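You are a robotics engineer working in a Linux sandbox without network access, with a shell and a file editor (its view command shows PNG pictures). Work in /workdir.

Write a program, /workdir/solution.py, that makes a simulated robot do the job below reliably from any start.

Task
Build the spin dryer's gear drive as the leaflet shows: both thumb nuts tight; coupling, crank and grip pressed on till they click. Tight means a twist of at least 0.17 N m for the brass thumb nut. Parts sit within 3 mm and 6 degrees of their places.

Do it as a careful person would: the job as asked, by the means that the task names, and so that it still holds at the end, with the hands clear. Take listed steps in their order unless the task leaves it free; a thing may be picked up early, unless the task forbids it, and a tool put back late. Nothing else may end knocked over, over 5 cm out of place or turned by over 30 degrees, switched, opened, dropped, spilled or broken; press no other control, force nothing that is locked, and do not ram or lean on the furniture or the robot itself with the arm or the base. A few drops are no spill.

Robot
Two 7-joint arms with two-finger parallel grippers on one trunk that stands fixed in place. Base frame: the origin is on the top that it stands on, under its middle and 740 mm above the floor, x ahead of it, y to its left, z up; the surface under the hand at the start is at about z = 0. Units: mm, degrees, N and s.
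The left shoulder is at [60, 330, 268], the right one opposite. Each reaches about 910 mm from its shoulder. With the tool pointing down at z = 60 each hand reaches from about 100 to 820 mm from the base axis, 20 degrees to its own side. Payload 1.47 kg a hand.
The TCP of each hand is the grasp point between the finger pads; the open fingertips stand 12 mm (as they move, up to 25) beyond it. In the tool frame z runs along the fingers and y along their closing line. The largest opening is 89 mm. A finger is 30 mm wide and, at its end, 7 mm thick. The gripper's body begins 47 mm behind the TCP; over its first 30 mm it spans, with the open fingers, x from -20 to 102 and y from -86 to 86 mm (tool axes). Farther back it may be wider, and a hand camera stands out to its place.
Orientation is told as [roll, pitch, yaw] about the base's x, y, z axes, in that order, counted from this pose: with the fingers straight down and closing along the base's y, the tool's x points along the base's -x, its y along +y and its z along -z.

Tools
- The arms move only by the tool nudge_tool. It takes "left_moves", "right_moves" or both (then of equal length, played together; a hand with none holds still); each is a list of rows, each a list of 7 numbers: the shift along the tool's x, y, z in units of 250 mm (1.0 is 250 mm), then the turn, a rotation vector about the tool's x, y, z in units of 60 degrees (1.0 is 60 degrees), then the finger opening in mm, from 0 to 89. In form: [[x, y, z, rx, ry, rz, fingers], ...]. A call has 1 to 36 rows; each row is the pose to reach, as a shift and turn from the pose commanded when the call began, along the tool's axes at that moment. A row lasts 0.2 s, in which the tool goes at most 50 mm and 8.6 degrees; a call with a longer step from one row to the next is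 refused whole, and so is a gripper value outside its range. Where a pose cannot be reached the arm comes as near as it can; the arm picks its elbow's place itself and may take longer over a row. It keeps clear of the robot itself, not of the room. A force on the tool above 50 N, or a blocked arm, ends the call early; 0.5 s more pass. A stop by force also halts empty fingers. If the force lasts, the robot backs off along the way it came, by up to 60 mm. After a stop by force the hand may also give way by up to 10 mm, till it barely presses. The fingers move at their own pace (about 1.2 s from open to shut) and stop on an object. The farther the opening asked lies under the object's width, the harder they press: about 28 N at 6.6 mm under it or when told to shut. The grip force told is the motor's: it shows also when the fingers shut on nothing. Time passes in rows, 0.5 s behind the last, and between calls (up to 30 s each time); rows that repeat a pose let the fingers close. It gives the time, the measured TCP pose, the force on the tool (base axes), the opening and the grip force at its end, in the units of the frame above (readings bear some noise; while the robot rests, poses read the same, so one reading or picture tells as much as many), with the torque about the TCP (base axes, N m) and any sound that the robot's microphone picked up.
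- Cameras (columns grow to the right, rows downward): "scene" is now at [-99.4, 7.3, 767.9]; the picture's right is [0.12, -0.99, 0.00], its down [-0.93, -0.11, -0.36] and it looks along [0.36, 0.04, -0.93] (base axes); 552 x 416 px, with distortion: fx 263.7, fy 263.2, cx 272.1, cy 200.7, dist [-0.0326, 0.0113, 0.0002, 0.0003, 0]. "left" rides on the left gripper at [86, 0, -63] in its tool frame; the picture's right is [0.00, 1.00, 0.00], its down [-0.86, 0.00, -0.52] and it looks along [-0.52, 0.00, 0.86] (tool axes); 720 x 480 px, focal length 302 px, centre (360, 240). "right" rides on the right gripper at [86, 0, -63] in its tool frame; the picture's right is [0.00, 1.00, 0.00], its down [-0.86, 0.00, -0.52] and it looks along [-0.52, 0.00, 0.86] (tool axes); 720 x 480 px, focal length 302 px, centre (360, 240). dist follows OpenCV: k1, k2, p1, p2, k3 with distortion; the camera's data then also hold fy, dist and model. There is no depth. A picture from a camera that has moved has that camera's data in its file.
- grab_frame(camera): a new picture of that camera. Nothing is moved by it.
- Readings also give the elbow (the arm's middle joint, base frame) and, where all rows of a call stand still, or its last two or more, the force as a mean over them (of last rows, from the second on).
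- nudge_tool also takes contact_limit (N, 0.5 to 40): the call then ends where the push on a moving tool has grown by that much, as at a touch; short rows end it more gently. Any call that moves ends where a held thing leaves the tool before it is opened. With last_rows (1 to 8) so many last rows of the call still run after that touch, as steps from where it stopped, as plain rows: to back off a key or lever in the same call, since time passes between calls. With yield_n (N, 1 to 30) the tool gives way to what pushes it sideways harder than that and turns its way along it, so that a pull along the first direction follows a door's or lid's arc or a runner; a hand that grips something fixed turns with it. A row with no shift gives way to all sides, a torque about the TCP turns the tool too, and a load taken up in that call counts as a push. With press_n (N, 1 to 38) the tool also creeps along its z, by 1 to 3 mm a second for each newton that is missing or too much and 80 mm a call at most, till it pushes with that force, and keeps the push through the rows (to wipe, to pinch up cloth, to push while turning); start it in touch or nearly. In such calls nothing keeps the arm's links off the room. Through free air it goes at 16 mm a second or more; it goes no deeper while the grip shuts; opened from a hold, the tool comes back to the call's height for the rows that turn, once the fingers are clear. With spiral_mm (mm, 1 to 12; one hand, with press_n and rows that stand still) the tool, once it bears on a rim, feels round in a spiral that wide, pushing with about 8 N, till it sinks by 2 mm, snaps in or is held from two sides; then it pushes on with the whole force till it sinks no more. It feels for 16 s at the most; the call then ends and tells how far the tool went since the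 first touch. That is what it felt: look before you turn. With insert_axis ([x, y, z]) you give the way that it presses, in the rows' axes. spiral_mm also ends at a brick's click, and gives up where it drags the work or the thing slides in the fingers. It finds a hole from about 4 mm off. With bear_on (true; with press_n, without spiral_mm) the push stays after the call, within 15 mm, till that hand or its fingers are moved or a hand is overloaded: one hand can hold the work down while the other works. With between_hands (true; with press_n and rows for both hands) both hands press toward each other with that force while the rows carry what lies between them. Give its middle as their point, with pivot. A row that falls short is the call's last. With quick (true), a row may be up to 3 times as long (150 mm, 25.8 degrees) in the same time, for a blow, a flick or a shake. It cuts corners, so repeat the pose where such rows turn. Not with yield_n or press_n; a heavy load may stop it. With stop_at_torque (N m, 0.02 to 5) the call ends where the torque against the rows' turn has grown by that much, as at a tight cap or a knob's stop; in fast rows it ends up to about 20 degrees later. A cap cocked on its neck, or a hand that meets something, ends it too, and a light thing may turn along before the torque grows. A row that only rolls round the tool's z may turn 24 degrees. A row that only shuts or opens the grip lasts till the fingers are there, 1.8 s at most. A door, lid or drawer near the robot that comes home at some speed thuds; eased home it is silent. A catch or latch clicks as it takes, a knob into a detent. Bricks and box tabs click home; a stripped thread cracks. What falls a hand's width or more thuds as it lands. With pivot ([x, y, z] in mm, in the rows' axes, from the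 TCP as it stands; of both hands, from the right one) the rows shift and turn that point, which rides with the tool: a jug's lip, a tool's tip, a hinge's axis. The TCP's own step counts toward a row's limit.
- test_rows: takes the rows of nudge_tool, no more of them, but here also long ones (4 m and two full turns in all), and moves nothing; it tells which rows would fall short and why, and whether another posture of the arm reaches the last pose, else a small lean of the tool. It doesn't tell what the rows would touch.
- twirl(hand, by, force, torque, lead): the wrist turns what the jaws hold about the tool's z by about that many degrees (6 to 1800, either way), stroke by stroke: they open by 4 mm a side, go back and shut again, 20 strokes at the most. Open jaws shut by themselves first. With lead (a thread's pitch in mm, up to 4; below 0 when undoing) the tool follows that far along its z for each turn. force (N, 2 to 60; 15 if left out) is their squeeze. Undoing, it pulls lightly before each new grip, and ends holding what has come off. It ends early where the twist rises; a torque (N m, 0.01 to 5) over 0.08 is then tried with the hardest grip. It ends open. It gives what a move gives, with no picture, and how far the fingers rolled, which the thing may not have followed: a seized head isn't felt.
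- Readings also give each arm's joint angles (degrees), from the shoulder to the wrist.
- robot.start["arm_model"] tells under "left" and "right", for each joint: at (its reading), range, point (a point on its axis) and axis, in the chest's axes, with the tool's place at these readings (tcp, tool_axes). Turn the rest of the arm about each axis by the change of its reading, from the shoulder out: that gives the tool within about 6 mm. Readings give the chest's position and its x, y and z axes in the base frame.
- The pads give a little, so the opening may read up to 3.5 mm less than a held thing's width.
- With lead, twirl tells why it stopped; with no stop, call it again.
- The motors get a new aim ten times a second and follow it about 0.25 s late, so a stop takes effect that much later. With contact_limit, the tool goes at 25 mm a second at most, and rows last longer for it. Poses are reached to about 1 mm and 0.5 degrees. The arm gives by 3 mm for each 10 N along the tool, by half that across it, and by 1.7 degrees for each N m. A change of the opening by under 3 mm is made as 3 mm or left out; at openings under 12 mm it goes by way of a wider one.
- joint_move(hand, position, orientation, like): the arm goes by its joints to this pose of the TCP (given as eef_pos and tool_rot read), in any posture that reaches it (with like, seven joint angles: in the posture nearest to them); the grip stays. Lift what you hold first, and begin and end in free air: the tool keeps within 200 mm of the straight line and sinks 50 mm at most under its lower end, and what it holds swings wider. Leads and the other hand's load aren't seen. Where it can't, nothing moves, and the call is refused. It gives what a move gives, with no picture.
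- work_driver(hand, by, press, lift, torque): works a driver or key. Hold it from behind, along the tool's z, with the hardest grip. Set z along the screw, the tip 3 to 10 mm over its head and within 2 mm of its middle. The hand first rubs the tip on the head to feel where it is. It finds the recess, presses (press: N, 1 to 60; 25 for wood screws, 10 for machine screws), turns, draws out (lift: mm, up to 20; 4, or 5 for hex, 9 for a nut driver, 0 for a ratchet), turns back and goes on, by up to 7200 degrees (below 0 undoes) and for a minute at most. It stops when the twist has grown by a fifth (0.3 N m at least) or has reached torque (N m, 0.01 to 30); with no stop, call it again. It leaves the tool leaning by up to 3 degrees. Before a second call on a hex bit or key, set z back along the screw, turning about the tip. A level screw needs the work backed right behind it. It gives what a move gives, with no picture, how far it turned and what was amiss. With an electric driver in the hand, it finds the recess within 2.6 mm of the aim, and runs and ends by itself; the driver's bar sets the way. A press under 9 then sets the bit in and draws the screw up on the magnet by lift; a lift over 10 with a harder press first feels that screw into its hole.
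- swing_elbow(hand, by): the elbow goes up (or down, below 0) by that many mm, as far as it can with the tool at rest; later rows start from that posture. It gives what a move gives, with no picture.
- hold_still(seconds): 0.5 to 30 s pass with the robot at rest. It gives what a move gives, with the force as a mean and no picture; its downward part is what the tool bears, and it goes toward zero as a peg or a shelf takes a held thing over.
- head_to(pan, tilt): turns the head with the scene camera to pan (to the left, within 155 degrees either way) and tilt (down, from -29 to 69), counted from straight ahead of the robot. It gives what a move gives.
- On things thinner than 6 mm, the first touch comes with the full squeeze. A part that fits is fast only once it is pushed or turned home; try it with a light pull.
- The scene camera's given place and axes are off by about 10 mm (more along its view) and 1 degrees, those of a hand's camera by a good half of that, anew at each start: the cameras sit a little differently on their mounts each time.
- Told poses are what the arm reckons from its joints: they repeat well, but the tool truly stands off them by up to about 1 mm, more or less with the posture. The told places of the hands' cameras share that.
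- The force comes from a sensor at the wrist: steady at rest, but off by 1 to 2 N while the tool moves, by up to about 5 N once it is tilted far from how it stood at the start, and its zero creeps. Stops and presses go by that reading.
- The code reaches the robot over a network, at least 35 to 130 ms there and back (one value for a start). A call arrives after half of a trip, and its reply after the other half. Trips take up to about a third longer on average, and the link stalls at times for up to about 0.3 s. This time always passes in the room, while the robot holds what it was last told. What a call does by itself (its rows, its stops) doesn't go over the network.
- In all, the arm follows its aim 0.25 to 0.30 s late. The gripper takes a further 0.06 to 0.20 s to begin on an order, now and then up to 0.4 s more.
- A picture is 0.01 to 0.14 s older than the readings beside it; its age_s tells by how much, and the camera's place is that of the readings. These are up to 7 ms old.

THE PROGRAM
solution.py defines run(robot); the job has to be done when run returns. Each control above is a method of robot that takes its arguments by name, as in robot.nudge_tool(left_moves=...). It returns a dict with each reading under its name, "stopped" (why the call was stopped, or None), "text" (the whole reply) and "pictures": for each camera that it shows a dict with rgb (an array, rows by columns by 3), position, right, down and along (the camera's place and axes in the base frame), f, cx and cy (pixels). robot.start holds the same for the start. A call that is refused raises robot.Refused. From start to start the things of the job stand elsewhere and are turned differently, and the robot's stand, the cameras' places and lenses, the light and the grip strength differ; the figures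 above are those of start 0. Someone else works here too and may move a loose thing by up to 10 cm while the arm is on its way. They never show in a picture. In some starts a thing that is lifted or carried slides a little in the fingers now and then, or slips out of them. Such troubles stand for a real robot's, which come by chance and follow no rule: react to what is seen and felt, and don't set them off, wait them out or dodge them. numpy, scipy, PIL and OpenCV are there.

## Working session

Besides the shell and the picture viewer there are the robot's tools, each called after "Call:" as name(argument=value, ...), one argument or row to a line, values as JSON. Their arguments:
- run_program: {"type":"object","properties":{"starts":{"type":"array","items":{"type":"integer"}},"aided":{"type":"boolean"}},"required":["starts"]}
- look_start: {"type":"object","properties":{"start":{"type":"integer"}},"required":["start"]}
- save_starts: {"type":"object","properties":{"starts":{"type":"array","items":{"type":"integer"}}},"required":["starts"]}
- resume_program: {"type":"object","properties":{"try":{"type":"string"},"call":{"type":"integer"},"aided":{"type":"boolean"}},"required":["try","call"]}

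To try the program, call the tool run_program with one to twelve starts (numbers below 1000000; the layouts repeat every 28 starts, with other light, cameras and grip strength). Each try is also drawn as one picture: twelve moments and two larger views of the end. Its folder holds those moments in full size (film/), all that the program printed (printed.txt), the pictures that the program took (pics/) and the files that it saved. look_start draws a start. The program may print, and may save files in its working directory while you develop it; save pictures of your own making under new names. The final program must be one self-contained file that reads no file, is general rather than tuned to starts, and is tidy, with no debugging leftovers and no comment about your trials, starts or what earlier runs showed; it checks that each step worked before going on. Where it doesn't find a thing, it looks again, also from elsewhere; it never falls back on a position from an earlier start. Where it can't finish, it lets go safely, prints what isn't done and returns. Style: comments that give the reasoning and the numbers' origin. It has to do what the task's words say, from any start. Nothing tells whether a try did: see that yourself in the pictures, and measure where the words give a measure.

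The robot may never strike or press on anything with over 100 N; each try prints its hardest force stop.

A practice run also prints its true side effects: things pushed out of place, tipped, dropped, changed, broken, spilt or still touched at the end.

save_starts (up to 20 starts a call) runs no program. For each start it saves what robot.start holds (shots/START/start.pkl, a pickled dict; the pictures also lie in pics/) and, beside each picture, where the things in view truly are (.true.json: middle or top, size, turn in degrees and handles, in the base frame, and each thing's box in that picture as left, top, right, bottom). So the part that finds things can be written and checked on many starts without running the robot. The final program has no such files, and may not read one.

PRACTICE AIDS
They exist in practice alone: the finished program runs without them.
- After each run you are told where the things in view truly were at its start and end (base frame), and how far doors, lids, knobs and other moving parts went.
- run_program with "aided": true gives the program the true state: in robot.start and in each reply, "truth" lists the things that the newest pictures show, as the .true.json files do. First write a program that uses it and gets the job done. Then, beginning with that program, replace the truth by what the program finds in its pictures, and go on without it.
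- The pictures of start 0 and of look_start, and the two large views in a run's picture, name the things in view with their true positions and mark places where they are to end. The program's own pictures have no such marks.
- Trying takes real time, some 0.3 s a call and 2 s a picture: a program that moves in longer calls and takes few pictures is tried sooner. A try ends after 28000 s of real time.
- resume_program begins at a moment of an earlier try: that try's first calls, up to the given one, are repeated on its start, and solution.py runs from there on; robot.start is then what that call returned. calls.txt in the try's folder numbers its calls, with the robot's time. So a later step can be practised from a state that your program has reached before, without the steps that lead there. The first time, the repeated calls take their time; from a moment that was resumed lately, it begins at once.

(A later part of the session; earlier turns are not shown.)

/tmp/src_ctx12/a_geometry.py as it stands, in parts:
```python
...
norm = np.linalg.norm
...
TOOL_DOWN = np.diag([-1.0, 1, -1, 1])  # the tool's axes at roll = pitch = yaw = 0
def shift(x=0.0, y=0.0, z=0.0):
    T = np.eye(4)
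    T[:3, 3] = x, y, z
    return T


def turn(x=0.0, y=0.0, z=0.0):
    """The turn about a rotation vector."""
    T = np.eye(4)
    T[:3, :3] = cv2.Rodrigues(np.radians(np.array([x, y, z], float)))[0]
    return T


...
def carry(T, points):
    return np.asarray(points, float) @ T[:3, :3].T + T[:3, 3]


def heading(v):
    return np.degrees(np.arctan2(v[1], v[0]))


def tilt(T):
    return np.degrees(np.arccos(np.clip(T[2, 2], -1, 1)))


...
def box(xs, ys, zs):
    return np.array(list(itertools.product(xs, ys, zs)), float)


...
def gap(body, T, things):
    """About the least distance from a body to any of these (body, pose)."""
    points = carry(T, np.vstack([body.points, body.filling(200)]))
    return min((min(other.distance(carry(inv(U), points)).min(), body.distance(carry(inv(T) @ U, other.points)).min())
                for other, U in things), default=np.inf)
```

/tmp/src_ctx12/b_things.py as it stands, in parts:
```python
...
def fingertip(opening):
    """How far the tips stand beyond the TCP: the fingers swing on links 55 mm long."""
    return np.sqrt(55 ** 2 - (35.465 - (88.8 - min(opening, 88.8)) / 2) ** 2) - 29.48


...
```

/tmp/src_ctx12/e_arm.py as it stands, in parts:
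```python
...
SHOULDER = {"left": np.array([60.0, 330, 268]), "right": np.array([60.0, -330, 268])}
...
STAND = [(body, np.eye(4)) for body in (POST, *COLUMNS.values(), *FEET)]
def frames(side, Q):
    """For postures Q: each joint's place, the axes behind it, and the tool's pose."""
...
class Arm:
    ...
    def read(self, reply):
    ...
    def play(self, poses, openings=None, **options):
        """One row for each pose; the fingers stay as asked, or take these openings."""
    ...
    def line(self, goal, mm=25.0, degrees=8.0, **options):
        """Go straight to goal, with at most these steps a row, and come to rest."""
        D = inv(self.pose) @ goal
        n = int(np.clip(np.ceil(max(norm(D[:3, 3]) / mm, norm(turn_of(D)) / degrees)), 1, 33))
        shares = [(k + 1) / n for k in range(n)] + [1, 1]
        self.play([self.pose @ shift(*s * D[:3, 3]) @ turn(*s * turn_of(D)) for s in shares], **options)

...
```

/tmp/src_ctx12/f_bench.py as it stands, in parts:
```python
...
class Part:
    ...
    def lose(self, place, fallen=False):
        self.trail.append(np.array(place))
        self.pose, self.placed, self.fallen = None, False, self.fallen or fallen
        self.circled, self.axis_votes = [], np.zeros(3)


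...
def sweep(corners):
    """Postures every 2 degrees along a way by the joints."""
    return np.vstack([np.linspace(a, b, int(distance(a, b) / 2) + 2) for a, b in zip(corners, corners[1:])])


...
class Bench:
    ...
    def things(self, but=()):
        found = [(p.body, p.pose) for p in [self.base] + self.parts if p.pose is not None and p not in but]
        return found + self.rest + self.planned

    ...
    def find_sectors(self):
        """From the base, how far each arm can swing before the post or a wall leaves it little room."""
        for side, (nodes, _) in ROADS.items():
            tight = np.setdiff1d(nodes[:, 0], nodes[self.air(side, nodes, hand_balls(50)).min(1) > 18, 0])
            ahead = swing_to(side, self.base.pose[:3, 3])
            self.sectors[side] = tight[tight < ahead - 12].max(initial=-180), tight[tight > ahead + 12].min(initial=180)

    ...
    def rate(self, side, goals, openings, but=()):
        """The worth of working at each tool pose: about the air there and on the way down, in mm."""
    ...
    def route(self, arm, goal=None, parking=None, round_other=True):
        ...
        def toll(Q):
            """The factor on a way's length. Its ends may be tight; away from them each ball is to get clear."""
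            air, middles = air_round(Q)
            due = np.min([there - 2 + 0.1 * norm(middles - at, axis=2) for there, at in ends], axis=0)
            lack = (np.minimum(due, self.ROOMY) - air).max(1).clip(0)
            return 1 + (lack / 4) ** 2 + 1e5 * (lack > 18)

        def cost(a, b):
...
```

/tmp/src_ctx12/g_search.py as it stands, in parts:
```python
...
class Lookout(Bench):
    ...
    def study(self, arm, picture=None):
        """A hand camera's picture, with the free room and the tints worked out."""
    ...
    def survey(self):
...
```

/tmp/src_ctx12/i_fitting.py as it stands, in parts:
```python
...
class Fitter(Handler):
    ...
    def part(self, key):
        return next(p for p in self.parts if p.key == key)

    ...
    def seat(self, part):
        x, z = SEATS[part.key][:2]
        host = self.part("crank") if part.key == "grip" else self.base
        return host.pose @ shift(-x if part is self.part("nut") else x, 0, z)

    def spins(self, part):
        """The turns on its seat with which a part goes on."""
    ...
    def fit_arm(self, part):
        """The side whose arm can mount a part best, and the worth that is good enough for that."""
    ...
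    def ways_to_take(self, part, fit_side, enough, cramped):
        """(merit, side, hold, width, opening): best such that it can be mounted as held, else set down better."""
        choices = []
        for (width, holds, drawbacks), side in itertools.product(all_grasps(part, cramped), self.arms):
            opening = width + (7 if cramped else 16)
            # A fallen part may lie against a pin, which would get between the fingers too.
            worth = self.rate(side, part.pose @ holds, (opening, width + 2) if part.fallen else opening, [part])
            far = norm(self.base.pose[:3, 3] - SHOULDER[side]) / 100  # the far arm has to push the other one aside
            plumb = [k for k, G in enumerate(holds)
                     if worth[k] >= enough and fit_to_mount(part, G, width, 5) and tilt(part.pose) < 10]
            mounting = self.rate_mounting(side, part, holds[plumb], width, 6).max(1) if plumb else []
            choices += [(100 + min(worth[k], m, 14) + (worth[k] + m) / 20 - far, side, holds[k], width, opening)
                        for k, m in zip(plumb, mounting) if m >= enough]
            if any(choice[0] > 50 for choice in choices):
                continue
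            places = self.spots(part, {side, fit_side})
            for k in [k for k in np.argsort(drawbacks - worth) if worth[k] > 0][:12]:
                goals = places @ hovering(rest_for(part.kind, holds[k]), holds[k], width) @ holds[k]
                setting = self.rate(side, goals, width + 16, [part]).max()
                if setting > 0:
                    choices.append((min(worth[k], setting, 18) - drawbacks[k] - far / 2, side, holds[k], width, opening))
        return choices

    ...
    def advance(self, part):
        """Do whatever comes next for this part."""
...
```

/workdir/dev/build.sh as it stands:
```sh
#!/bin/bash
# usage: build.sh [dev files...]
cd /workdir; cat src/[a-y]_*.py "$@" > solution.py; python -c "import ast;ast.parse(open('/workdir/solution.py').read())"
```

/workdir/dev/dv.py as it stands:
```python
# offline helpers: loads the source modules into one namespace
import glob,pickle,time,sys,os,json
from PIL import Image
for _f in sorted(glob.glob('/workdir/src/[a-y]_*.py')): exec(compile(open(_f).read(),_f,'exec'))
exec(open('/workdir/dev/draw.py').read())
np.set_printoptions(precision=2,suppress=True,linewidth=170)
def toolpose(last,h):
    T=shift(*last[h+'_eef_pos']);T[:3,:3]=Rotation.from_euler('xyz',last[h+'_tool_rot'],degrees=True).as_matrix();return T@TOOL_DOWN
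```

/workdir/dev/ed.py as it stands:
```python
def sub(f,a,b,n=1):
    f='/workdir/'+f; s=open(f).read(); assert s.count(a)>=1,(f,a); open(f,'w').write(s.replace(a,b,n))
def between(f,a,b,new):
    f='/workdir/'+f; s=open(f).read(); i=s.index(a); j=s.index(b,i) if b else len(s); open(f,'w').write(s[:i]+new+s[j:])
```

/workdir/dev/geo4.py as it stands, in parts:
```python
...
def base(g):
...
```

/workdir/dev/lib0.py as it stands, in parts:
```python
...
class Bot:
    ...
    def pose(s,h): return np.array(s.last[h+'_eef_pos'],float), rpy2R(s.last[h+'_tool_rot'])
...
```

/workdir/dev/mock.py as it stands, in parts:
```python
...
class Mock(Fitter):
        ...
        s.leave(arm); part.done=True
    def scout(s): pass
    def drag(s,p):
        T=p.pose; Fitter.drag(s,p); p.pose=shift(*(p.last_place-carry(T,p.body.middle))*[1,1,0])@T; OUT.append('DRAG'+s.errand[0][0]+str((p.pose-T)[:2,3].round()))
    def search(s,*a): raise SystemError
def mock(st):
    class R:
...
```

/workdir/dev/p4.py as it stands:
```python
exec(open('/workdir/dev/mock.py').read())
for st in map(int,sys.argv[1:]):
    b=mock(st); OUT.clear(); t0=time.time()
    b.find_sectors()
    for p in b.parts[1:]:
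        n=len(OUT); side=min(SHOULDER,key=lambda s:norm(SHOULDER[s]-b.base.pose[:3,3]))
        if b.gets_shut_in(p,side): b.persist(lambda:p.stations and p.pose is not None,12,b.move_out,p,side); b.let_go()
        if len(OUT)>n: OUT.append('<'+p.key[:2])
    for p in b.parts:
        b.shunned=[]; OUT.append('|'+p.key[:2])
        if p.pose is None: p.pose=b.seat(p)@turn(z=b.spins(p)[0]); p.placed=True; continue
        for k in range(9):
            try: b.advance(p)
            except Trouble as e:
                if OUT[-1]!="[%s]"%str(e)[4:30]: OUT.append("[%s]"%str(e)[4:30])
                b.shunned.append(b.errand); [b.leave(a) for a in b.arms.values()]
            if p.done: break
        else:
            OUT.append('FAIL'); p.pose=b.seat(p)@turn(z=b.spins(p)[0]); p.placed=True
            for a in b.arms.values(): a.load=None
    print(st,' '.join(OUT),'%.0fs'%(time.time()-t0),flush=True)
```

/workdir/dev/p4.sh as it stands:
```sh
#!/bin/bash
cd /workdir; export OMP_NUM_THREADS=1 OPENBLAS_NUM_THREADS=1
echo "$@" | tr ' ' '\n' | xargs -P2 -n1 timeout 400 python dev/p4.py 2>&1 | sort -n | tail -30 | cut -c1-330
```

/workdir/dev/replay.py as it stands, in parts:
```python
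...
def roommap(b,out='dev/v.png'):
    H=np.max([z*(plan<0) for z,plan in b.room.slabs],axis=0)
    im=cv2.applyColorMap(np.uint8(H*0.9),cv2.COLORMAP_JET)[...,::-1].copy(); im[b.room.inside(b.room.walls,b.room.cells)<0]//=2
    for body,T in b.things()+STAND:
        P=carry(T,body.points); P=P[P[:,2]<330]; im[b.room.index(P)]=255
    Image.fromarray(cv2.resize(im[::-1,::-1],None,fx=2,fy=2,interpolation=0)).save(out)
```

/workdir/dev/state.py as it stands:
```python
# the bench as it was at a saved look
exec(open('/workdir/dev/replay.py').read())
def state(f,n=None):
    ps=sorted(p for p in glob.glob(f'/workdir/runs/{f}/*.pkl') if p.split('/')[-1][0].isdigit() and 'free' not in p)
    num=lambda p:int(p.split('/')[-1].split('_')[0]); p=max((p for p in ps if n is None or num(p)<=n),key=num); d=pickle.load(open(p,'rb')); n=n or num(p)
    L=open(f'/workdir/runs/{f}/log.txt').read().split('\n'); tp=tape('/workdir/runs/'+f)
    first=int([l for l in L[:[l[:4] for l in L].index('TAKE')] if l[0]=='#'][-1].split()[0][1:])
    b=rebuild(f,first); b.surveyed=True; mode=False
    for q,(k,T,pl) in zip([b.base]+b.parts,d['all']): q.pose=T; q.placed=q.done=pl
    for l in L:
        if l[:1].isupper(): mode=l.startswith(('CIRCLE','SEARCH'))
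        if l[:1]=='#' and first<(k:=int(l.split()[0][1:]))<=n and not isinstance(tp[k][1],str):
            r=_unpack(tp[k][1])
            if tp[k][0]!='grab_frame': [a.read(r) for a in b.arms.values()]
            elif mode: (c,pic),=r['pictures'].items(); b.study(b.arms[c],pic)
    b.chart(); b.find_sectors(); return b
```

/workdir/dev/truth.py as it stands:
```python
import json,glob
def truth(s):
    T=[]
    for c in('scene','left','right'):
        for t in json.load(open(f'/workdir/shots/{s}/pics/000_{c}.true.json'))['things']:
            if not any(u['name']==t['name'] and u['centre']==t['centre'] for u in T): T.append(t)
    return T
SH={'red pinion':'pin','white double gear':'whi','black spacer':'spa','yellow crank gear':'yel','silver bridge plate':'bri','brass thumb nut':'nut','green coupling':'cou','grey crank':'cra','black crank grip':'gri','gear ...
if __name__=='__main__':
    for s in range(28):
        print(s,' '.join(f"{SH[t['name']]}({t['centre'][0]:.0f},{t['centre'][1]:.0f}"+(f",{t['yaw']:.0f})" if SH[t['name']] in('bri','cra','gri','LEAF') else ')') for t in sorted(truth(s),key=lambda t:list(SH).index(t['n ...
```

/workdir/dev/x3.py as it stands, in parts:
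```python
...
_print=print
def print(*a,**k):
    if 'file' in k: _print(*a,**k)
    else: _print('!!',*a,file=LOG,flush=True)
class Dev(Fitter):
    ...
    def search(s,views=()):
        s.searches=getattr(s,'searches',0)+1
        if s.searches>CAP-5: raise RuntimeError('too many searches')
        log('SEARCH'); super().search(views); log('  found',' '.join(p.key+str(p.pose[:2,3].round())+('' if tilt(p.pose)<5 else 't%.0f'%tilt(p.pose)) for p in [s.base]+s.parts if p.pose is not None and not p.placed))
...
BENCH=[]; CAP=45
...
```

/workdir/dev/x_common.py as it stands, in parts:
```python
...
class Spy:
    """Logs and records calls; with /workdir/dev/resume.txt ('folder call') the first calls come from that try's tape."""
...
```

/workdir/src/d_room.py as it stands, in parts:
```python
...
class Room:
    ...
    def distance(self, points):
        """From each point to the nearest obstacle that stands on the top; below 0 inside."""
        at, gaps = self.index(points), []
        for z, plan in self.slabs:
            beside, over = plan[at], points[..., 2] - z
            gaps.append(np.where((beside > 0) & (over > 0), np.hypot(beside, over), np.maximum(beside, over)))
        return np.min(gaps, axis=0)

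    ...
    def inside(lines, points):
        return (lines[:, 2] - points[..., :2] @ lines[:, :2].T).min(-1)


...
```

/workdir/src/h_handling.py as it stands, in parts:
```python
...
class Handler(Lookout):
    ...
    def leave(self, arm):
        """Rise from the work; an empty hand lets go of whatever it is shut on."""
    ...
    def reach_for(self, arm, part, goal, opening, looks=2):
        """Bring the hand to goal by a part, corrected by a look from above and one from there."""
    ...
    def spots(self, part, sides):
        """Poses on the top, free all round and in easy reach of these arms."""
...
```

```bash
cd /workdir && python - <<'E'
exec(open('dev/ed.py').read())
sub('dev/mock.py','''    def scout(s): pass
''','''    def scout(s): pass
    def follow(s,arm,route):
        if arm.load and (z:=frames(arm.side,sweep(route))[2][:,2,3].max())>230: OUT.append('^%.0f'%z)
        Fitter.follow(s,arm,route)
''')
E
time dev/p4.sh 27 23 24 25 22 2
```

```text
2 |pi |wh r18 M13 |sp l20 M13 |ye r19 M18 |br r14 M14 |nu l26 M15 s168 |nu l17 M16 s168 |co l13 M26 |cr l26/90 l16/55 r19 M19 |gr l23/111 r26/62 ^280 r19 M26 47s
22 |pi l26/25 l21 M20 |wh r24/25 ^363 r26/25 l26/25 l17 M19 |sp r12 M9 |ye r22 M22 |br l26 M21 |nu r11 M14 s168 |nu r12 M13 s168 |co l26 M24 |cr l23/90 ^242 r19/41 l23/25 l21/45 l26/25 FAIL |gr r21/90 l13/55 ^292 l26 M25 67s
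23 |pi r23 M19 |wh l16 M18 |sp r26 M13 |ye l15 M21 |br l26 M20 |nu l16 M11 s168 |nu l15 M13 s168 |co r16 M24 |cr l18/69 ^280 l26/25 l20 M23 |gr l26/83 l16/69 l24 M21 43s
24 r11/104 <gr |pi r23 M16 |wh r26/25 r19 M18 |sp l26 M9 |ye r24 M21 |br l25/25 l26 M20 |nu r16 M14 s168 |nu l15 M16 s168 |co l23 M25 |cr r15/55 ^318 l16 M25 |gr r26/62 r26 M26 58s
25 |pi r22 M18 |wh r20 M21 |sp r13 M12 |ye l17 M19 |br l26 M20 |nu r26 M16 s168 |nu l14 M13 s168 |co l26 M22 |cr r10/90 r15/55 r17 M26 ^350 |gr r15/69 ^280 r19 M26 ^280 39s
27 |pi l21/25 r18 M12 |wh r26/25 r16 M12 |sp r14 M7 |ye r17 M13 |br r18 M13 |nu l19 M15 s168 |nu r12 M9 s168 |co r13 M14 |cr r23/55 r14 M15 |gr r26/55 ^280 r18 M18 41s
real	2m32.506s
user	4m51.384s
sys	0m5.582s
```

```bash
cd /workdir && cat > /tmp/q22.py <<'E'
exec(open('/workdir/dev/mock.py').read())
exec(open('/workdir/dev/replay.py').read().split('def roommap')[1].join(['def roommap','']))
b=mock(22); b.find_sectors()
for p in b.parts[:8]: p.pose=b.seat(p)@turn(z=b.spins(p)[0]); p.placed=p.done=True
p=b.part('crank'); print(b.fit_arm(p),b.base.pose[:3,3],heading(b.base.pose[:,0]),b.sectors)
for k in range(14):
    try: b.advance(p)
    except Trouble as e: print(e)
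    print(OUT[-1:],None if p.pose is None else (p.pose[:3,3].round(),round(heading(p.pose[:,0])),round(tilt(p.pose))))
    if p.done: break
roommap(b)
E
python /tmp/q22.py
```

```text
('right', 8) [256.22 -13.34   0.  ] -51.18950780615645 {'left': (np.float64(-180.0), np.float64(180.0)), 'right': (np.float64(-180.0), np.float64(180.0))}
['l23/90'] None
['^242'] (array([-211.,   60.,   12.]), 180, 90)
['r19/41'] None
['r19/41'] (array([-99., 123.,   0.]), 72, 0)
['l23/25'] None
['l23/25'] (array([-233.,  -17.,    0.]), 36, 0)
['l21/25'] None
['l21/25'] (array([-141.,   33.,    0.]), 108, 0)
['l26/25'] None
['l26/25'] (array([-157.,  103.,    0.]), 144, 0)
['l21/25'] None
['l21/25'] (array([-211.,   90.,    0.]), 180, 0)
['l13'] None
['^350'] (array([237.,  10.,  74.]), 129, 0)
```

View /workdir/dev/v.png

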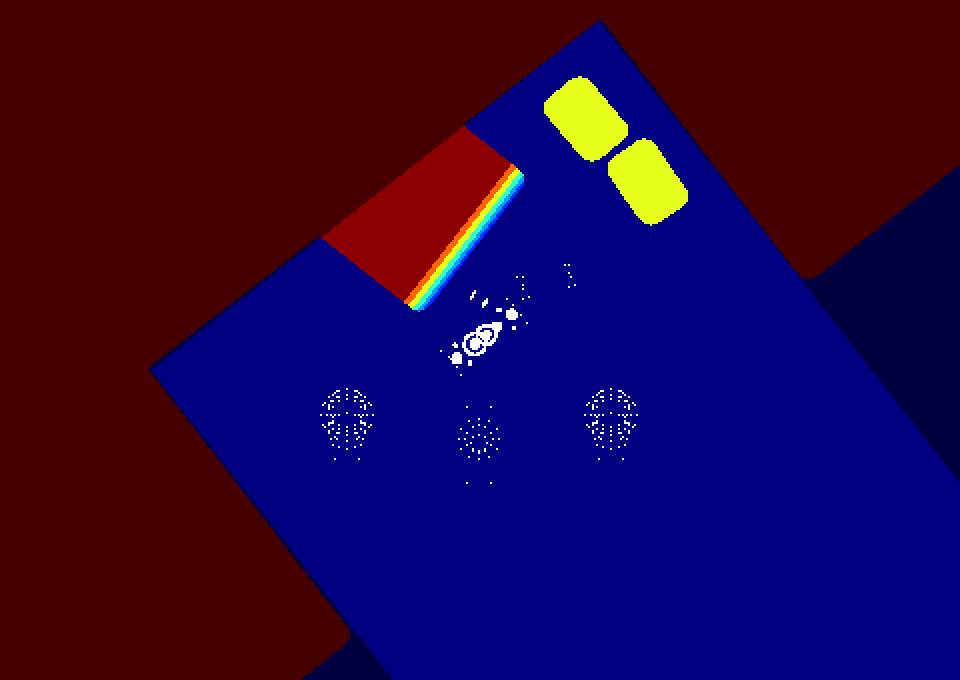

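```bash
cd /workdir && python - <<'E'
exec(open('dev/ed.py').read())
sub('src/i_fitting.py','''                    choices.append((min(worth[k], setting, 18) - drawbacks[k] - far / 2, side, holds[k], width, opening))
''','''                    choices.append((min(worth[k], setting, 18) - drawbacks[k] - detour, side, holds[k], width, opening))
''')
sub('src/i_fitting.py','''            places = self.spots(part, {side, fit_side})
''','''            places = self.spots(part, {side, fit_side})
            detour = far / 2 + 8 * (side != fit_side and tilt(part.pose) < 10)  # few places suit both arms
''')
sub('src/f_bench.py','''            return 1 + (lack / 4) ** 2 + 1e5 * (lack > 18)
''','''            fall = middles[:, -1, 2].clip(150) / 150 if arm.load else 1  # a part that slips from high up bounces far
            return fall ** 2 + (lack / 4) ** 2 + 1e5 * (lack > 18)
''')
E
python /tmp/q22.py; time dev/p4.sh 27 23 24 25 22 2
```

```text
('right', 8) [256.22 -13.34   0.  ] -51.18950780615645 {'left': (np.float64(-180.0), np.float64(180.0)), 'right': (np.float64(-180.0), np.float64(180.0))}
['l23/90'] None
['l23/90'] (array([-211.,   60.,   12.]), 180, 90)
['r19/41'] None
['r19/41'] (array([-99., 123.,   0.]), 72, 0)
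['r26/45'] None
['r26/45'] (array([ 67., 133.,   0.]), 36, 0)
['r19'] None
['M25'] (array([237.,  10.,  74.]), 129, 0)
2 |pi |wh r18 M13 |sp l20 M13 |ye r19 M18 |br r14 M14 |nu l26 M15 s168 |nu l17 M16 s168 |co l13 M26 |cr l26/90 l16/55 r19 M19 |gr l23/111 r26/62 r19 M26 50s
22 |pi l26/25 l21 M20 |wh l20/25 l17 M19 |sp r12 M9 |ye r22 M22 |br l26 M21 |nu r11 M14 s168 |nu r12 M13 s168 |co l26 M24 |cr l23/90 r19/41 r26/45 r19 M25 |gr r21/90 l13/55 l26 M25 59s
23 |pi r23 M19 |wh l16 M18 |sp r26 M13 |ye l15 M21 |br l26 M20 |nu l16 M11 s168 |nu l15 M13 s168 |co r16 M24 |cr l18/69 r26/25 r22 M26 |gr l26/83 l16/69 l24 M21 50s
24 r11/104 <gr |pi r23 M16 |wh l19/25 l19 M20 |sp l26 M9 |ye r24 M21 |br l25/25 l26 M20 |nu r16 M14 s168 |nu l15 M16 s168 |co l23 M25 |cr r15/55 l16 M25 |gr r26/62 r26 M26 61s
25 |pi r22 M18 |wh r20 M21 |sp r13 M12 |ye l17 M19 |br l26 M20 |nu r26 M16 s168 |nu l14 M13 s168 |co l26 M22 |cr r10/90 r15/55 r17 M26 |gr r15/69 r19 M26 40s
27 |pi r15/25 r20 M12 |wh r26/25 r16 M12 |sp r14 M7 |ye r17 M13 |br r18 M13 |nu l19 M15 s168 |nu r12 M9 s168 |co r13 M14 |cr r23/55 r14 M15 |gr r26/55 r18 M18 40s
real	2m34.562s
user	4m56.970s
sys	0m5.443s
```

```bash
cd /workdir && grep -n -v "^#" runs/041_start167/log.txt | cut -c1-220 | head -70; cat dev/dr.py; python dev/dr.py 0
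```

```text
3:SEARCH
7:  found base[ 301. -351.] pinion[ 212. -346.] white[558. -95.] spacer[356. -94.] yellow[ 397. -393.] bridge[ 335. -646.] nut[ 186. -601.] nut[ 367. -196.] coupling[ 353. -499.] crank[ 240. -486.]t90 grip[  92. -714.]t9
24:TAKE pinion right [-0.7  0.4 42.6] lean 25 rate 14.8 cpu 19
28:  seen pinion [ 209.3 -346.6   -0. ] y-5.8 t0.0 d [-3.2 -0.8] m0.74 TRUTH d[ 0.3  0.4 -0. ] y143.0 t0 z[0.0, 56.0]
31:  seen pinion [ 208.6 -346.7   -0. ] y16.7 t0.0 d [-0.7 -0.1] m0.62 TRUTH d[-0.4  0.3 -0. ] y143.0 t0 z[0.0, 56.0]
37:  held [18.7 -0.1 38.5] m0.46 TRUTH d[-14.6   9.7 -77. ] y143.0 t0 z[77.0, 133.0]
38:SETDOWN pinion right
56:  load [18.7 -0.  38.5] [ 0. -0.  0.] m0.44 TRUTH d[-0.4 -0.2  0. ] y163.0 t0 z[20.0, 76.0]
61:TAKE pinion right [ 0.   0.  39.5] lean 0 rate 20.3 cpu 23
68:  seen pinion [420.6 -29.5   0. ] y42.3 t0.0 d [0.6 0.5] m0.73 TRUTH d[0.6 0.5 0. ] y163.0 t0 z[0.0, 56.0]
71:  seen pinion [420.7 -29.3   0. ] y42.8 t0.0 d [0.1 0.1] m0.55 TRUTH d[0.7 0.7 0. ] y163.0 t0 z[0.0, 56.0]
77:  held [ 0.6  0.1 39.7] m0.53 TRUTH d[  0.9   0.1 -80. ] y162.0 t0 z[80.0, 136.0]
78:MOUNT pinion spin 0 rate 12.8
80:!! the right arm did not get there: stopped (right hand): the held thing left the tool; the commanded pose is now the measured one
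81:!! the red pinion slipped out of the fingers
82:CIRCLE [424. -59. 130.]
92:  FREE pinion 0.66 [460.  -71.7  11.6] y79.8 t98.5 on base [-297.1  125.7   11.6] y176.7 t98.5 TRUTH d[ 0.3  0.4 -0.5] y-85.0 t98 z[-10.0, 25.0] 5s
93:TAKE pinion right [ 0.  22.1 14.3] lean 84 rate 19.3 cpu 34
97:  seen pinion [459.7 -71.6  11.6] y76.4 t98.5 d [-0.3  0.1] m0.65 TRUTH d[-0.   0.3 -0.5] y-85.0 t98 z[-10.0, 25.0]
100:  seen pinion [459.  -71.7  11.6] y76.9 t98.5 d [-0.7 -0.1] m0.57 TRUTH d[-0.7  0.5 -0.5] y-85.0 t98 z[-10.0, 25.0]
106:  held [-12.1  -0.2  23.3] m0.49 TRUTH d[ -9.3   2.9 -79.5] y-82.0 t98 z[69.0, 104.0]
107:SETDOWN pinion right
108:!! the left arm finds no free way
109:SETDOWN pinion right
123:!! the right arm did not get there: stopped in row 9 (left hand): the arm was blocked (arm near the other arm); the commanded pose is now the measured one
124:SETDOWN pinion right
140:!! the right arm did not get there: stopped (right hand): the held thing left the tool; the commanded pose is now the measured one
141:!! the red pinion slipped out of the fingers
142:CIRCLE [496. -12. 350.]
151:  FREE pinion 0.32 [ 731.4 -145.4   11.6] y178.5 t98.5 on base [-256.5  403.9   11.6] y-84.7 t98.5 TRUTH d[ 1.1 -0.7 -0.5] y179.0 t98 z[-7.0, 23.0] 1s
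159:DRAG pinion
164:  seen pinion [ 730.2 -144.6   11.6] y178.6 t98.5 d [-1.2  0.7] m0.62 TRUTH d[-0.1  0.  -0.5] y179.0 t98 z[-7.0, 23.0]
170:CIRCLE [ 707. -101.   15.]
174:!! there is no room to look from several sides
175:CIRCLE [496. -12. 350.]
185:  FREE pinion 0.25 [ 720.7 -135.7   11.2] y162.1 t96.9 on base [-264.8  392.1   11.2] y-101.0 t96.9 TRUTH d[2.4 0.1 0.8] y171.0 t98 z[-11.0, 26.0] 1s
186:DRAG pinion
190:  seen pinion [ 718.6 -134.9   11.6] y163.5 t98.5 d [-0.4  0.2] m0.69 TRUTH d[0.4 0.7 0.5] y171.0 t98 z[-11.0, 26.0]
196:CIRCLE [707. -86.  15.]
200:!! there is no room to look from several sides
201:CIRCLE [496. -12. 350.]
211:  FREE pinion 0.27 [ 720.3 -135.8   11.6] y162.7 t98.5 on base [-264.7  391.7   11.6] y-100.4 t98.5 TRUTH d[ 2.5 -0.3  0.5] y171.0 t98 z[-11.0, 26.0] 1s
212:DRAG pinion
216:  seen pinion [ 718.9 -135.5   11.6] y161.8 t98.5 d [-1.4  0.2] m0.68 TRUTH d[ 0.9 -0.   0.5] y171.0 t98 z[-11.0, 26.0]
222:CIRCLE [709. -86.  15.]
226:!! there is no room to look from several sides
227:CIRCLE [496. -12. 350.]
237:  FREE pinion 0.29 [ 714.8 -133.3   11.6] y158.7 t98.5 on base [-266.5  386.    11.6] y-104.4 t98.5 TRUTH d[ 2.8 -0.5  0.5] y-174.0 t98 z[-9.0, 24.0] 1s
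238:DRAG pinion
242:  seen pinion [ 713.5 -132.9   11.6] y158.5 t98.5 d [-1.3  0.4] m0.68 TRUTH d[ 1.6 -0.1  0.5] y-174.0 t98 z[-9.0, 24.0]
248:CIRCLE [705. -84.  15.]
252:!! there is no room to look from several sides
253:CIRCLE [496. -12. 350.]
263:  FREE pinion 0.29 [ 716.1 -133.7   11.9] y156.5 t98.9 on base [-266.2  387.3   11.9] y-106.6 t98.9 TRUTH d[ 2.7 -0.4  0.6] y-174.0 t98 z[-9.0, 24.0] 1s
264:DRAG pinion
268:  seen pinion [ 713.8 -132.8   11.9] y148.4 t98.9 d [-2.3  1. ] m0.68 TRUTH d[1.5 0.1 0.6] y-174.0 t98 z[-9.0, 24.0]
274:CIRCLE [705. -84.  15.]
278:!! there is no room to look from several sides
279:CIRCLE [496. -12. 350.]
289:  FREE pinion 0.34 [ 711.4 -130.5   11.6] y158.7 t98.5 on base [-268.9  382.3   11.6] y-104.4 t98.5 TRUTH d[1.5 0.3 0.5] y-51.0 t98 z[-9.0, 24.0] 1s
290:DRAG pinion
294:  seen pinion [ 709.5 -129.8   11.6] y155.5 t98.5 d [-1.9  0.7] m0.65 TRUTH d[1.  0.4 0.5] y-51.0 t98 z[-9.0, 24.0]
300:CIRCLE [701. -82.  15.]
304:!! there is no room to look from several sides
305:CIRCLE [496. -12. 350.]
315:  FREE pinion 0.35 [ 703.4 -125.5   11.6] y150.9 t98.5 on base [-272.8  373.7   11.6] y-112.2 t98.5 TRUTH d[ 0.8 -0.3 -0.5] y-35.0 t98 z[-11.0, 26.0] 1s
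316:DRAG pinion
320:  seen pinion [ 700.4 -124.6   11.6] y142.3 t98.5 d [-3.   0.9] m0.51 TRUTH d[ 0.1 -0.8 -0.5] y-35.0 t98 z[-11.0, 26.0]
326:CIRCLE [696. -78.  15.]
330:!! there is no room to look from several sides
# how far did drags move the part?
import re,glob,pickle,sys,numpy as np
NAMES={'red pinion':'pinion','white double gear':'white','black spacer':'spacer','yellow crank gear':'yellow','silver bridge plate':'bridge','brass thumb nut':'nut','green coupling':'coupling','grey crank':'crank','black crank grip':'grip'}
def tape(folder):
    out=[]
    with open(folder+'/tape.pkl','rb') as f:
        while True:
            try: n,r=pickle.load(f); isinstance(r,str) or r.pop('pictures'); out.append((n,r))
            except EOFError: return out
for f in sorted(glob.glob('runs/'+sys.argv[1]+'*/log.txt')):
    L=open(f).read().split('\n')
    if not any(l.startswith('DRAG') for l in L): continue
    tp=tape(f[:-8]); key=None
    for l in L:
        if l[:1].isupper(): key=l.split()[1] if l.startswith('DRAG') else None
        if key and 'press_n' in l:
            n=int(l.split()[0][1:]); h='left' if l.split()[2][0]=='l' else 'right'; p0,p1=(np.array(tp[k][1][h+'_eef_pos']) for k in(n-1,n))
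            def tr(ks):
                for k in ks:
                    if tp[k][0]=='grab_frame':
                        ts=[t for t in tp[k][1].get('truth',[]) if NAMES.get(t['name'])==key]
                        if ts: return min(ts,key=lambda t:np.linalg.norm(np.array(t['centre'])-p0))
            a,b=tr(range(n,n-6,-1)),tr(range(n,min(n+14,len(tp))))
            if a and b: print(f[5:-8],n,key,'t',a['tilt'],b['tilt'],'z',a['centre'][2],b['centre'][2],'hand',(p1-p0).round(),'part',(np.array(b['centre'])-a['centre'])[:2],'rot',np.round(tp[n][1][h+'_tool_rot']))
031_start13 398 grip t 90 90 z 11.0 11.0 hand [31. -7. -4.] part [10.  0.] rot [35.  0. 50.]
031_start13 427 grip t 90 89 z 11.0 11.0 hand [35. -2.  0.] part [9. 9.] rot [ 35.   0. 130.]
031_start13 466 grip t 89 90 z 11.0 11.0 hand [ 30. -13.   2.] part [12. -4.] rot [ 36.   0. 150.]
031_start17 277 coupling t 0 0 z 8.0 8.0 hand [ 10. -24.  -5.] part [47. 81.] rot [ -36.    0. -130.]
031_start18 553 grip t 90 90 z 11.0 11.0 hand [16. -6. -0.] part [ 2. -2.] rot [ 0. 20. 38.]
031_start19 348 nut t 0 0 z 64.0 64.0 hand [-24.  25.  -5.] part [0. 0.] rot [ -0.   0. 108.]
034_start20 123 pinion t 98 98 z 8.0 7.0 hand [-19.  28.  -8.] part [-4.  5.] rot [-35.   0. 109.]
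034_start20 428 nut t 0 0 z 7.0 7.0 hand [-17.  29.   0.] part [-17.  30.] rot [ 36.   0. 170.]
034_start23 473 crank t 90 90 z 11.0 11.0 hand [ 8. 33. -5.] part [-5. 17.] rot [  -0.  -20. -160.]
036_start1 81 pinion t 98 98 z 8.0 7.0 hand [ 20.  23. -15.] part [-2. -1.] rot [ 20.   0. 110.]
036_start1 120 pinion t 98 98 z 7.0 8.0 hand [-10.  29.  -5.] part [-4.  3.] rot [ 20.   0. 130.]
036_start1 158 pinion t 98 98 z 8.0 8.0 hand [-4. 35. -8.] part [0. 0.] rot [ 20.   0. 110.]
036_start1 181 pinion t 98 98 z 8.0 8.0 hand [ 20.  24. -15.] part [-2.  2.] rot [ 20.   0. 110.]
036_start1 200 pinion t 98 98 z 8.0 7.0 hand [ 20.  24. -14.] part [3. 0.] rot [ 20.   0. 110.]
036_start11 167 spacer t 135 0 z 31.0 17.0 hand [-25.  25. -11.] part [-30.  25.] rot [-0.  0.  0.]
036_start19 301 bridge t 162 180 z 8.0 4.0 hand [25. 25.  0.] part [24. 18.] rot [0. 0. 0.]
039_start125 433 grip t 90 90 z 11.0 11.0 hand [32. -6. -5.] part [ 4. -1.] rot [35.  0. 31.]
039_start125 480 grip t 90 90 z 11.0 11.0 hand [32. -4.  1.] part [7. 1.] rot [ 35.   0. 131.]
039_start125 523 grip t 90 90 z 11.0 11.0 hand [33. -4.  1.] part [3. 2.] rot [ 35.   0. 130.]
039_start125 570 grip t 90 90 z 11.0 11.0 hand [32. -9. -2.] part [6. 2.] rot [35.  0. 90.]
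040_start132 281 nut t 0 0 z 7.0 7.0 hand [-17.  29.  -0.] part [-17.  30.] rot [ 35.   0. 170.]
040_start135 668 bridge t 90 90 z 16.0 16.0 hand [-23.  18. -10.] part [0. 0.] rot [-35.   0.  90.]
040_start135 690 bridge t 90 90 z 16.0 16.0 hand [-23.  18. -10.] part [0. 0.] rot [-35.  -0.  90.]
040_start135 717 bridge t 90 90 z 16.0 16.0 hand [-27.  -6. -11.] part [0. 0.] rot [-35.   0. 110.]
040_start135 734 bridge t 90 90 z 16.0 16.0 hand [-29.  -2. -10.] part [0. 0.] rot [  35.    0. -110.]
040_start135 795 bridge t 90 90 z 16.0 16.0 hand [-27. -11.  -9.] part [0. 0.] rot [  35.    0. -110.]
040_start136 225 white t 0 0 z 16.0 16.0 hand [ 16. -23.  -1.] part [ 15. -24.] rot [51. -0. 10.]
040_start137 381 nut t 0 0 z 59.0 58.0 hand [-34.   9.  -3.] part [ 5. 39.] rot [-0. -0. 18.]
040_start137 439 nut t 50 52 z 21.0 21.0 hand [-33.  -0.  -9.] part [-3. -3.] rot [ 20.   0. -93.]
040_start137 488 nut t 52 51 z 21.0 21.0 hand [-35.   0.  -1.] part [0. 0.] rot [  0.  20. -20.]
040_start157 190 spacer t 45 92 z 21.0 19.0 hand [-32. -17.  -7.] part [-14.  -4.] rot [20. -0. 88.]
041_start167 135 pinion t 98 98 z 8.0 7.0 hand [-22.  20.  -8.] part [-5.  8.] rot [  0. -35. -60.]
041_start167 155 pinion t 98 98 z 7.0 7.0 hand [-13.  26. -10.] part [0. 0.] rot [  0.  35. 141.]
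041_start167 175 pinion t 98 98 z 7.0 7.0 hand [-13.  27.  -9.] part [-4.  2.] rot [  0.  35. 141.]
041_start167 195 pinion t 98 98 z 7.0 7.0 hand [-13.  26. -10.] part [0. 0.] rot [  0.  35. 140.]
041_start167 215 pinion t 98 98 z 7.0 7.0 hand [-13.  25. -10.] part [-2.  2.] rot [  0.  35. 137.]
041_start167 235 pinion t 98 98 z 7.0 8.0 hand [-13.  27. -10.] part [-4.  4.] rot [  0.  35. 137.]
041_start167 255 pinion t 98 98 z 8.0 7.0 hand [-16.  27. -11.] part [0. 2.] rot [  0. -21. -65.]
041_start167 275 pinion t 98 98 z 7.0 7.0 hand [-17.  29.  -6.] part [-13.   8.] rot [ -0. -20. -57.]
041_start167 295 pinion t 98 98 z 7.0 7.0 hand [-16.  27. -10.] part [-4.  2.] rot [ -0.  20. 120.]
041_start167 310 pinion t 98 98 z 7.0 7.0 hand [ -7.  30. -12.] part [-1. -1.] rot [  0.  20. 120.]
041_start167 330 pinion t 98 98 z 7.0 7.0 hand [ -7.  31. -12.] part [-1.  0.] rot [  0.  20. 119.]
```

```bash
cd /workdir && cat dev/cov1.py dev/cov2.py; cat dev/x5.py; cat > /tmp/q167.py <<'E'
exec(open('/workdir/dev/state.py').read())
b=state('041_start167',133); p=b.part('pinion'); p.fallen=True
print(p.pose.round(2), b.room.inside(b.room.edges,p.pose[:3,3]), b.room.inside(b.room.walls,p.pose[:3,3]), b.room.distance(p.pose[:3,3]))
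s,e=b.fit_arm(p)
for c in (False,True):
    ch=b.ways_to_take(p,s,e,c); print(c,len(ch),[(round(x[0],1),x[1],x[3]) for x in sorted(ch,key=lambda x:-x[0])[:5]])
roommap(b)
E
python /tmp/q167.py
```

```text
# which of these samples have no grasp; "all" or only those that had none before
exec(open('/workdir/dev/replay.py').read())
def bench(f):
    room,base,home,rest,sectors,S,start=pickle.load(open(f'/tmp/cov/{f}.pkl','rb'))
    class R:
        class Refused(Exception): pass
    R.start=_unpack(start); b=Fitter(R); b.room.__dict__.update(room); b.base.pose=base; b.rest=[(REST,U) for U in rest]; b.sectors=sectors; b.surveyed=True
    def put(j):
        k,T,s=S[j]
        for i,p in enumerate(b.parts): p.pose=b.seat(p)@turn(z=180*(p.key=='crank')) if i<k else home[i]; p.fallen=i==k
        b.parts[k].pose=T; return b.parts[k]
    return b,put,S
def takeable(b,p):
    return any((b.rate(s,p.pose@h,(w+(7 if cr else 16),w+2),[p])>0).any() for cr in (False,True) for w,h,d in all_grasps(p,cr) for s in b.arms)
def where(b,p):
    P=carry(p.pose,p.body.points); g=lambda t:min(gap(p.body,p.pose,t),99)
    return f"{p.key} t{tilt(p.pose):.0f} {P.mean(0)[:2].round()} base{g([(BASE,b.base.pose)]):.0f} parts{g(b.things([p,b.base])):.0f} stand{g(STAND):.0f} room{b.room.distance(P).min():.0f} wall{b.room.inside(b.room.walls,P).min():.0f}"
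if __name__=='__main__' and len(sys.argv)>1:
    n=0; old=None if len(sys.argv)<3 else [tuple(l.split()[:2]) for l in open(sys.argv[2])]
    for f in sorted(os.listdir('/tmp/cov'))[int(sys.argv[1])::2]:
        f=f[:-4]; b,put,S=bench(f)
        for j in range(len(S)):
            if old and (f,str(j)) not in old: continue
            p=put(j); n+=1
            if not takeable(b,p): print(f,j,'d%.0f'%S[j][2],where(b,p),flush=True)
    print('of',n)
import sys; a=sys.argv[1:]; sys.argv=sys.argv[:1]
exec(open('/workdir/dev/cov1.py').read())
def why(b,s,T,w,p):
    hand=np.vstack([hand_balls(w+7),hand_balls(w+2)]) if w else hand_balls(0); Q,_=postures(s,[above(T,u*80) for u in(0,.25,1)]); air=b.air(s,Q,hand,[p],True); i,j=np.unravel_index(air.argmin(),air.shape)
    m,r=arm_balls(s,Q,hand); c=m[i,j][None]
    ds={'top':c[0,2],'room':b.room.distance(c)[0],'wall':b.room.inside(b.room.walls,c)[0],'stand':min(B.distance(c)[0] for B,_ in STAND),**{q.key:q.body.distance(carry(inv(q.pose),c))[0] for q in [b.base]+b.parts if q is not p}}
    return f'air{air.min():.0f} up{i} r{r[j]:.0f} z{c[0,2]:.0f} '+min(ds,key=ds.get)
for l in [l for l in open(a[1]) if l[0]=='0'][int(a[0])::2]:
    f,j=l.split()[:2]; b,put,S=bench(f); p=put(int(j))
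    best=max(((r,s,p.pose@G,w) for w,h,d in all_grasps(p,True) for s in b.arms for r,G in zip(b.rate(s,p.pose@h,(w+7,w+2),[p]),h)),key=lambda o:o[0])
    ways=b.ways_out(p); dm=max((r,s,T) for top in touch_points(p,ways[0][0]) for g in [touches(top)] for way,_ in ways for s in b.arms for r,T in zip(np.minimum(b.rate(s,g,0,[p]),b.rate(s,shift(*way)@g,0,[p])),range(len(g))))
    print(f[4:].replace('start',''),j,' '.join(l.split()[3:5]),f'{best[0]:.1f} w{best[3]:.0f} lean{180-tilt(best[2]):.0f}',why(b,*best[1:],p),'| drag %.1f'%dm[0],flush=True)

# lets parts fall on purpose, to practise the recovery
CAP=60
class Dev(Dev):
    def __init__(s,robot):
        super().__init__(robot); s.rng=np.random.default_rng(int(robot.start['pictures']['scene']['rgb'].sum())%100000)
        s.stage={p:s.rng.choice(['rise','mid','mid','over','entry','no']) for p in s.parts}
    def fumble(s,arm,stage):
        if arm.load and s.stage[arm.load[0]]==stage:
            s.stage[arm.load[0]]='no'; log('FUMBLE',arm.load[0].key,stage,arm.pose[:3,3].round())
            arm.set_fingers(arm.opening+8); arm.set_fingers(0); raise Blocked('the held thing left the tool')
    def follow(s,arm,route):
        s.fumble(arm,'rise')
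        if arm.load and s.stage[arm.load[0]]=='mid':
            k=s.rng.integers(1,len(route)); super().follow(arm,[*route[:k],route[k-1]+(route[k]-route[k-1])*s.rng.uniform(.2,.9)]); s.fumble(arm,'mid')
        super().follow(arm,route); s.fumble(arm,'over')
    def regard_load(s,arm,view):
        s.fumble(arm,'entry'); return super().regard_load(arm,view)
[[  -1.      0.      0.02  730.19]
 [   0.02    0.15    0.99 -144.65]
 [   0.      0.99   -0.15   11.64]
 [   0.      0.      0.      1.  ]] 54.35469513671762 54.35469513671762 60.0
False 2 [(np.float64(-25.1), 'left', np.float64(56.0)), (np.float64(-25.2), 'left', np.float64(56.0))]
True 7 [(np.float64(-25.1), 'left', np.float64(56.0)), (np.float64(-25.2), 'left', np.float64(56.0)), (np.float64(-26.6), 'left', np.float64(56.0)), (np.float64(-28.1), 'left', np.float64(56.0)), (np.float64(-28.1), 'left', np.float64(56.0))]
```

View /workdir/dev/v.png

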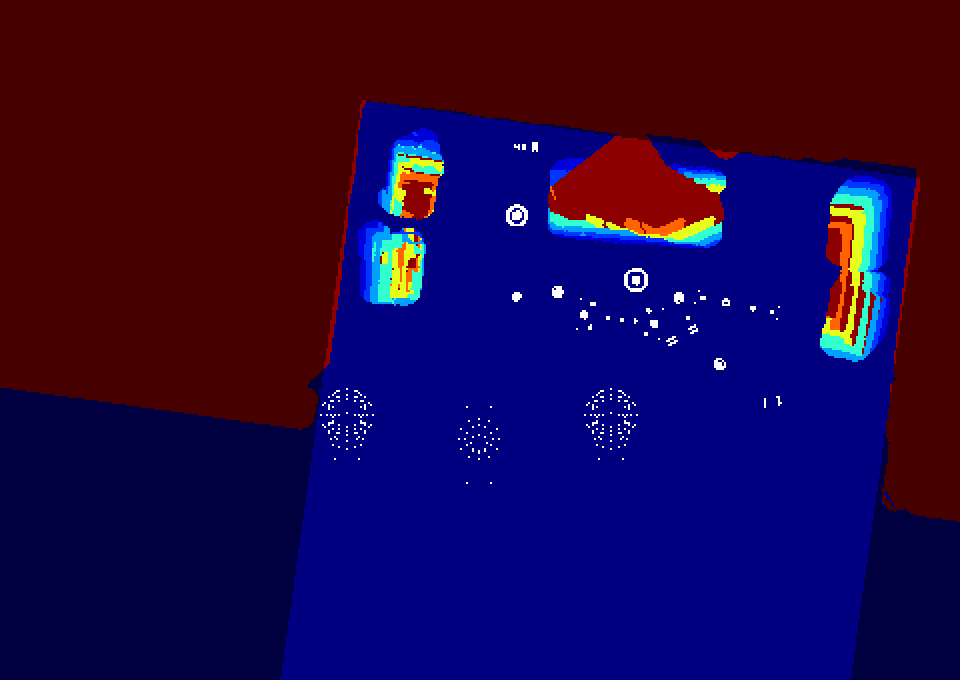

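```bash
cd /workdir && cat > /tmp/q.py <<'E'
exec(open('/workdir/dev/mock.py').read())
for st in range(28):
    b=mock(st); p=b.part('grip')
    if p.pose is None: continue
    c=carry(p.pose,p.body.middle)
    print(st,c.round(),'%.0f %.0f %.0f %.0f'%(gap(p.body,p.pose,b.things([p])),gap(p.body,p.pose,STAND),b.room.distance(c),b.room.inside(b.room.edges,c)),[round(norm((c-s)[:2])) for s in SHOULDER.values()])
E
python /tmp/q.py
```

```text
0 [ 281. -231.   11.] 58 102 212 268 [603, 242]
1 [ 245. -672.   11.] 114 221 300 261 [1019, 389]
2 [ 170. -147.   11.] 23 100 297 289 [490, 214]
3 [ 314. -323.   11.] 25 114 115 320 [701, 254]
4 [  87. -112.   11.] 102 58 300 166 [443, 220]
5 [ 389. -366.   11.] 11 174 380 376 [770, 331]
6 [ 142. -230.   11.] 92 38 378 183 [566, 129]
7 [ 128. -476.   11.] 59 77 550 191 [809, 161]
8 [ 259. -337.   11.] 26 108 282 310 [696, 199]
9 [ 398. -346.   11.] 39 186 101 370 [756, 338]
10 [152.  60.  11.] 17 68 319 303 [285, 401]
11 [ 417. -299.   11.] 38 202 60 356 [723, 358]
12 [ 152. -190.   11.] 55 77 339 238 [528, 168]
13 [ 142. -394.   11.] 58 21 358 234 [729, 104]
14 [ 184. -598.   11.] 50 136 177 277 [936, 295]
15 [ 335. -165.   11.] 50 133 85 369 [566, 321]
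16 [ 224. -322.   11.] 38 57 328 218 [672, 164]
17 [ 107. -524.   11.] 66 100 475 219 [855, 200]
18 [ 194. -348.   11.] 45 49 261 368 [691, 135]
19 [439. -73.  11.] 60 189 49 317 [553, 458]
20 [-58. -84.  11.] 133 41 465 134 [430, 273]
21 [ 509. -538.   11.] 63 327 85 309 [977, 495]
22 [350.  -1.  11.] 21 120 86 365 [440, 439]
23 [ 183. -141.   11.] 20 100 236 353 [487, 225]
24 [123.   0.  11.] 33 52 310 284 [336, 336]
25 [ 207. -103.   11.] 40 112 240 385 [457, 270]
26 [ 253. -361.   11.] 15 104 335 269 [717, 195]
27 [  94. -734.   11.] 126 233 166 255 [1065, 405]
```

```bash
cd /workdir && cat > dev/x7.py <<'E'

# drag experiments on the lying grip
def run(robot):
    robot=Spy(robot); b=Dev(robot); BENCH.append(b); b.survey(); p=b.part('grip'); arm=b.arms['right']; home=carry(p.pose,p.body.middle)
    # name, opening, across?, tool x along way?, lean, start offset behind crest, length, rows, press, flick
    V=[('flat across',0,1,1,0,0,20,12,3,0),('edge35 across 10',0,1,0,35,0,10,6,3,0),('edge35 flick',0,1,0,35,0,10,1,0,1),('edge35 behind 4',0,1,0,35,4,16,8,3,0),
       ('edge35 along',0,0,0,35,0,35,12,3,0),('flat along',0,0,0,0,0,35,12,3,0),('V along',11,0,1,0,0,35,12,3,0),('V across',11,1,0,0,0,35,12,3,0),('V25 across',9,1,0,25,0,35,12,3,0),('edge35 across 35',0,1,0,35,0,35,12,0,0),('edge35 along stiff',0,0,0,35,0,35,12,0,0)]
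    for name,w,across,xway,lean,behind,L,n,press,flick in V:
      try:
        c=carry(p.pose,p.body.middle); ax=p.pose[:3,2]; way=np.cross(ax,[0,0,1]) if across else ax.copy()
        if way@(home-c)<0: way=-way
        gs=[]
        for roll in ((0,180) if xway else (90,270)):
            T=turn(z=heading(way))@turn(y=lean)@turn(z=roll)@TOOL_DOWN
            if w: G=shift(*c)@T@shift(z=-fingertip(w)-np.sqrt(11**2-(w/2+1)**2))
            else:
                cs=carry(T,box((-12,12),(-6.9,6.9),[fingertip(0)])); G=shift(*c+[0,0,11]-behind*way-cs[cs[:,2]<cs[:,2].min()+1].mean(0))@T
            gs.append(G)
        r=b.rate('right',gs,w,[p]); G=gs[int(np.argmax(r))]
        if r.max()<0: _print(name,'no room'); continue
        b.reach_for(arm,p,shift(z=14)@G,w,looks=1); c=carry(p.pose,p.body.middle)
        arm.line(shift(z=-20)@arm.pose,mm=1.5,contact_limit=2); p0=arm.pose; f0=arm.force
        arm.play([shift(*way*L*s)@arm.pose for s in np.linspace(0,1,n+1)]+[shift(*way*2*L+[0,0,8])@arm.pose]*flick,**({'press_n':press} if press else {})); d=(arm.pose-p0)[:3,3]
        arm.line(shift(z=10)@arm.pose,mm=3); b.leave(arm); p.lose(c); b.search([b.study(arm)]); m=carry(p.pose,p.body.middle)-c
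        _print(name,'F',f0,'hand dz %.1f'%d[2],'part along way %.0f aside %.0f'%(m@way,np.cross(way,m)[2]))
      except Trouble as e: _print(name,e); b.leave(arm); p.lose(c); b.search([b.study(arm)])
E
dev/build.sh dev/x_common.py dev/x3.py dev/x7.py
```

```text
(no output)
```

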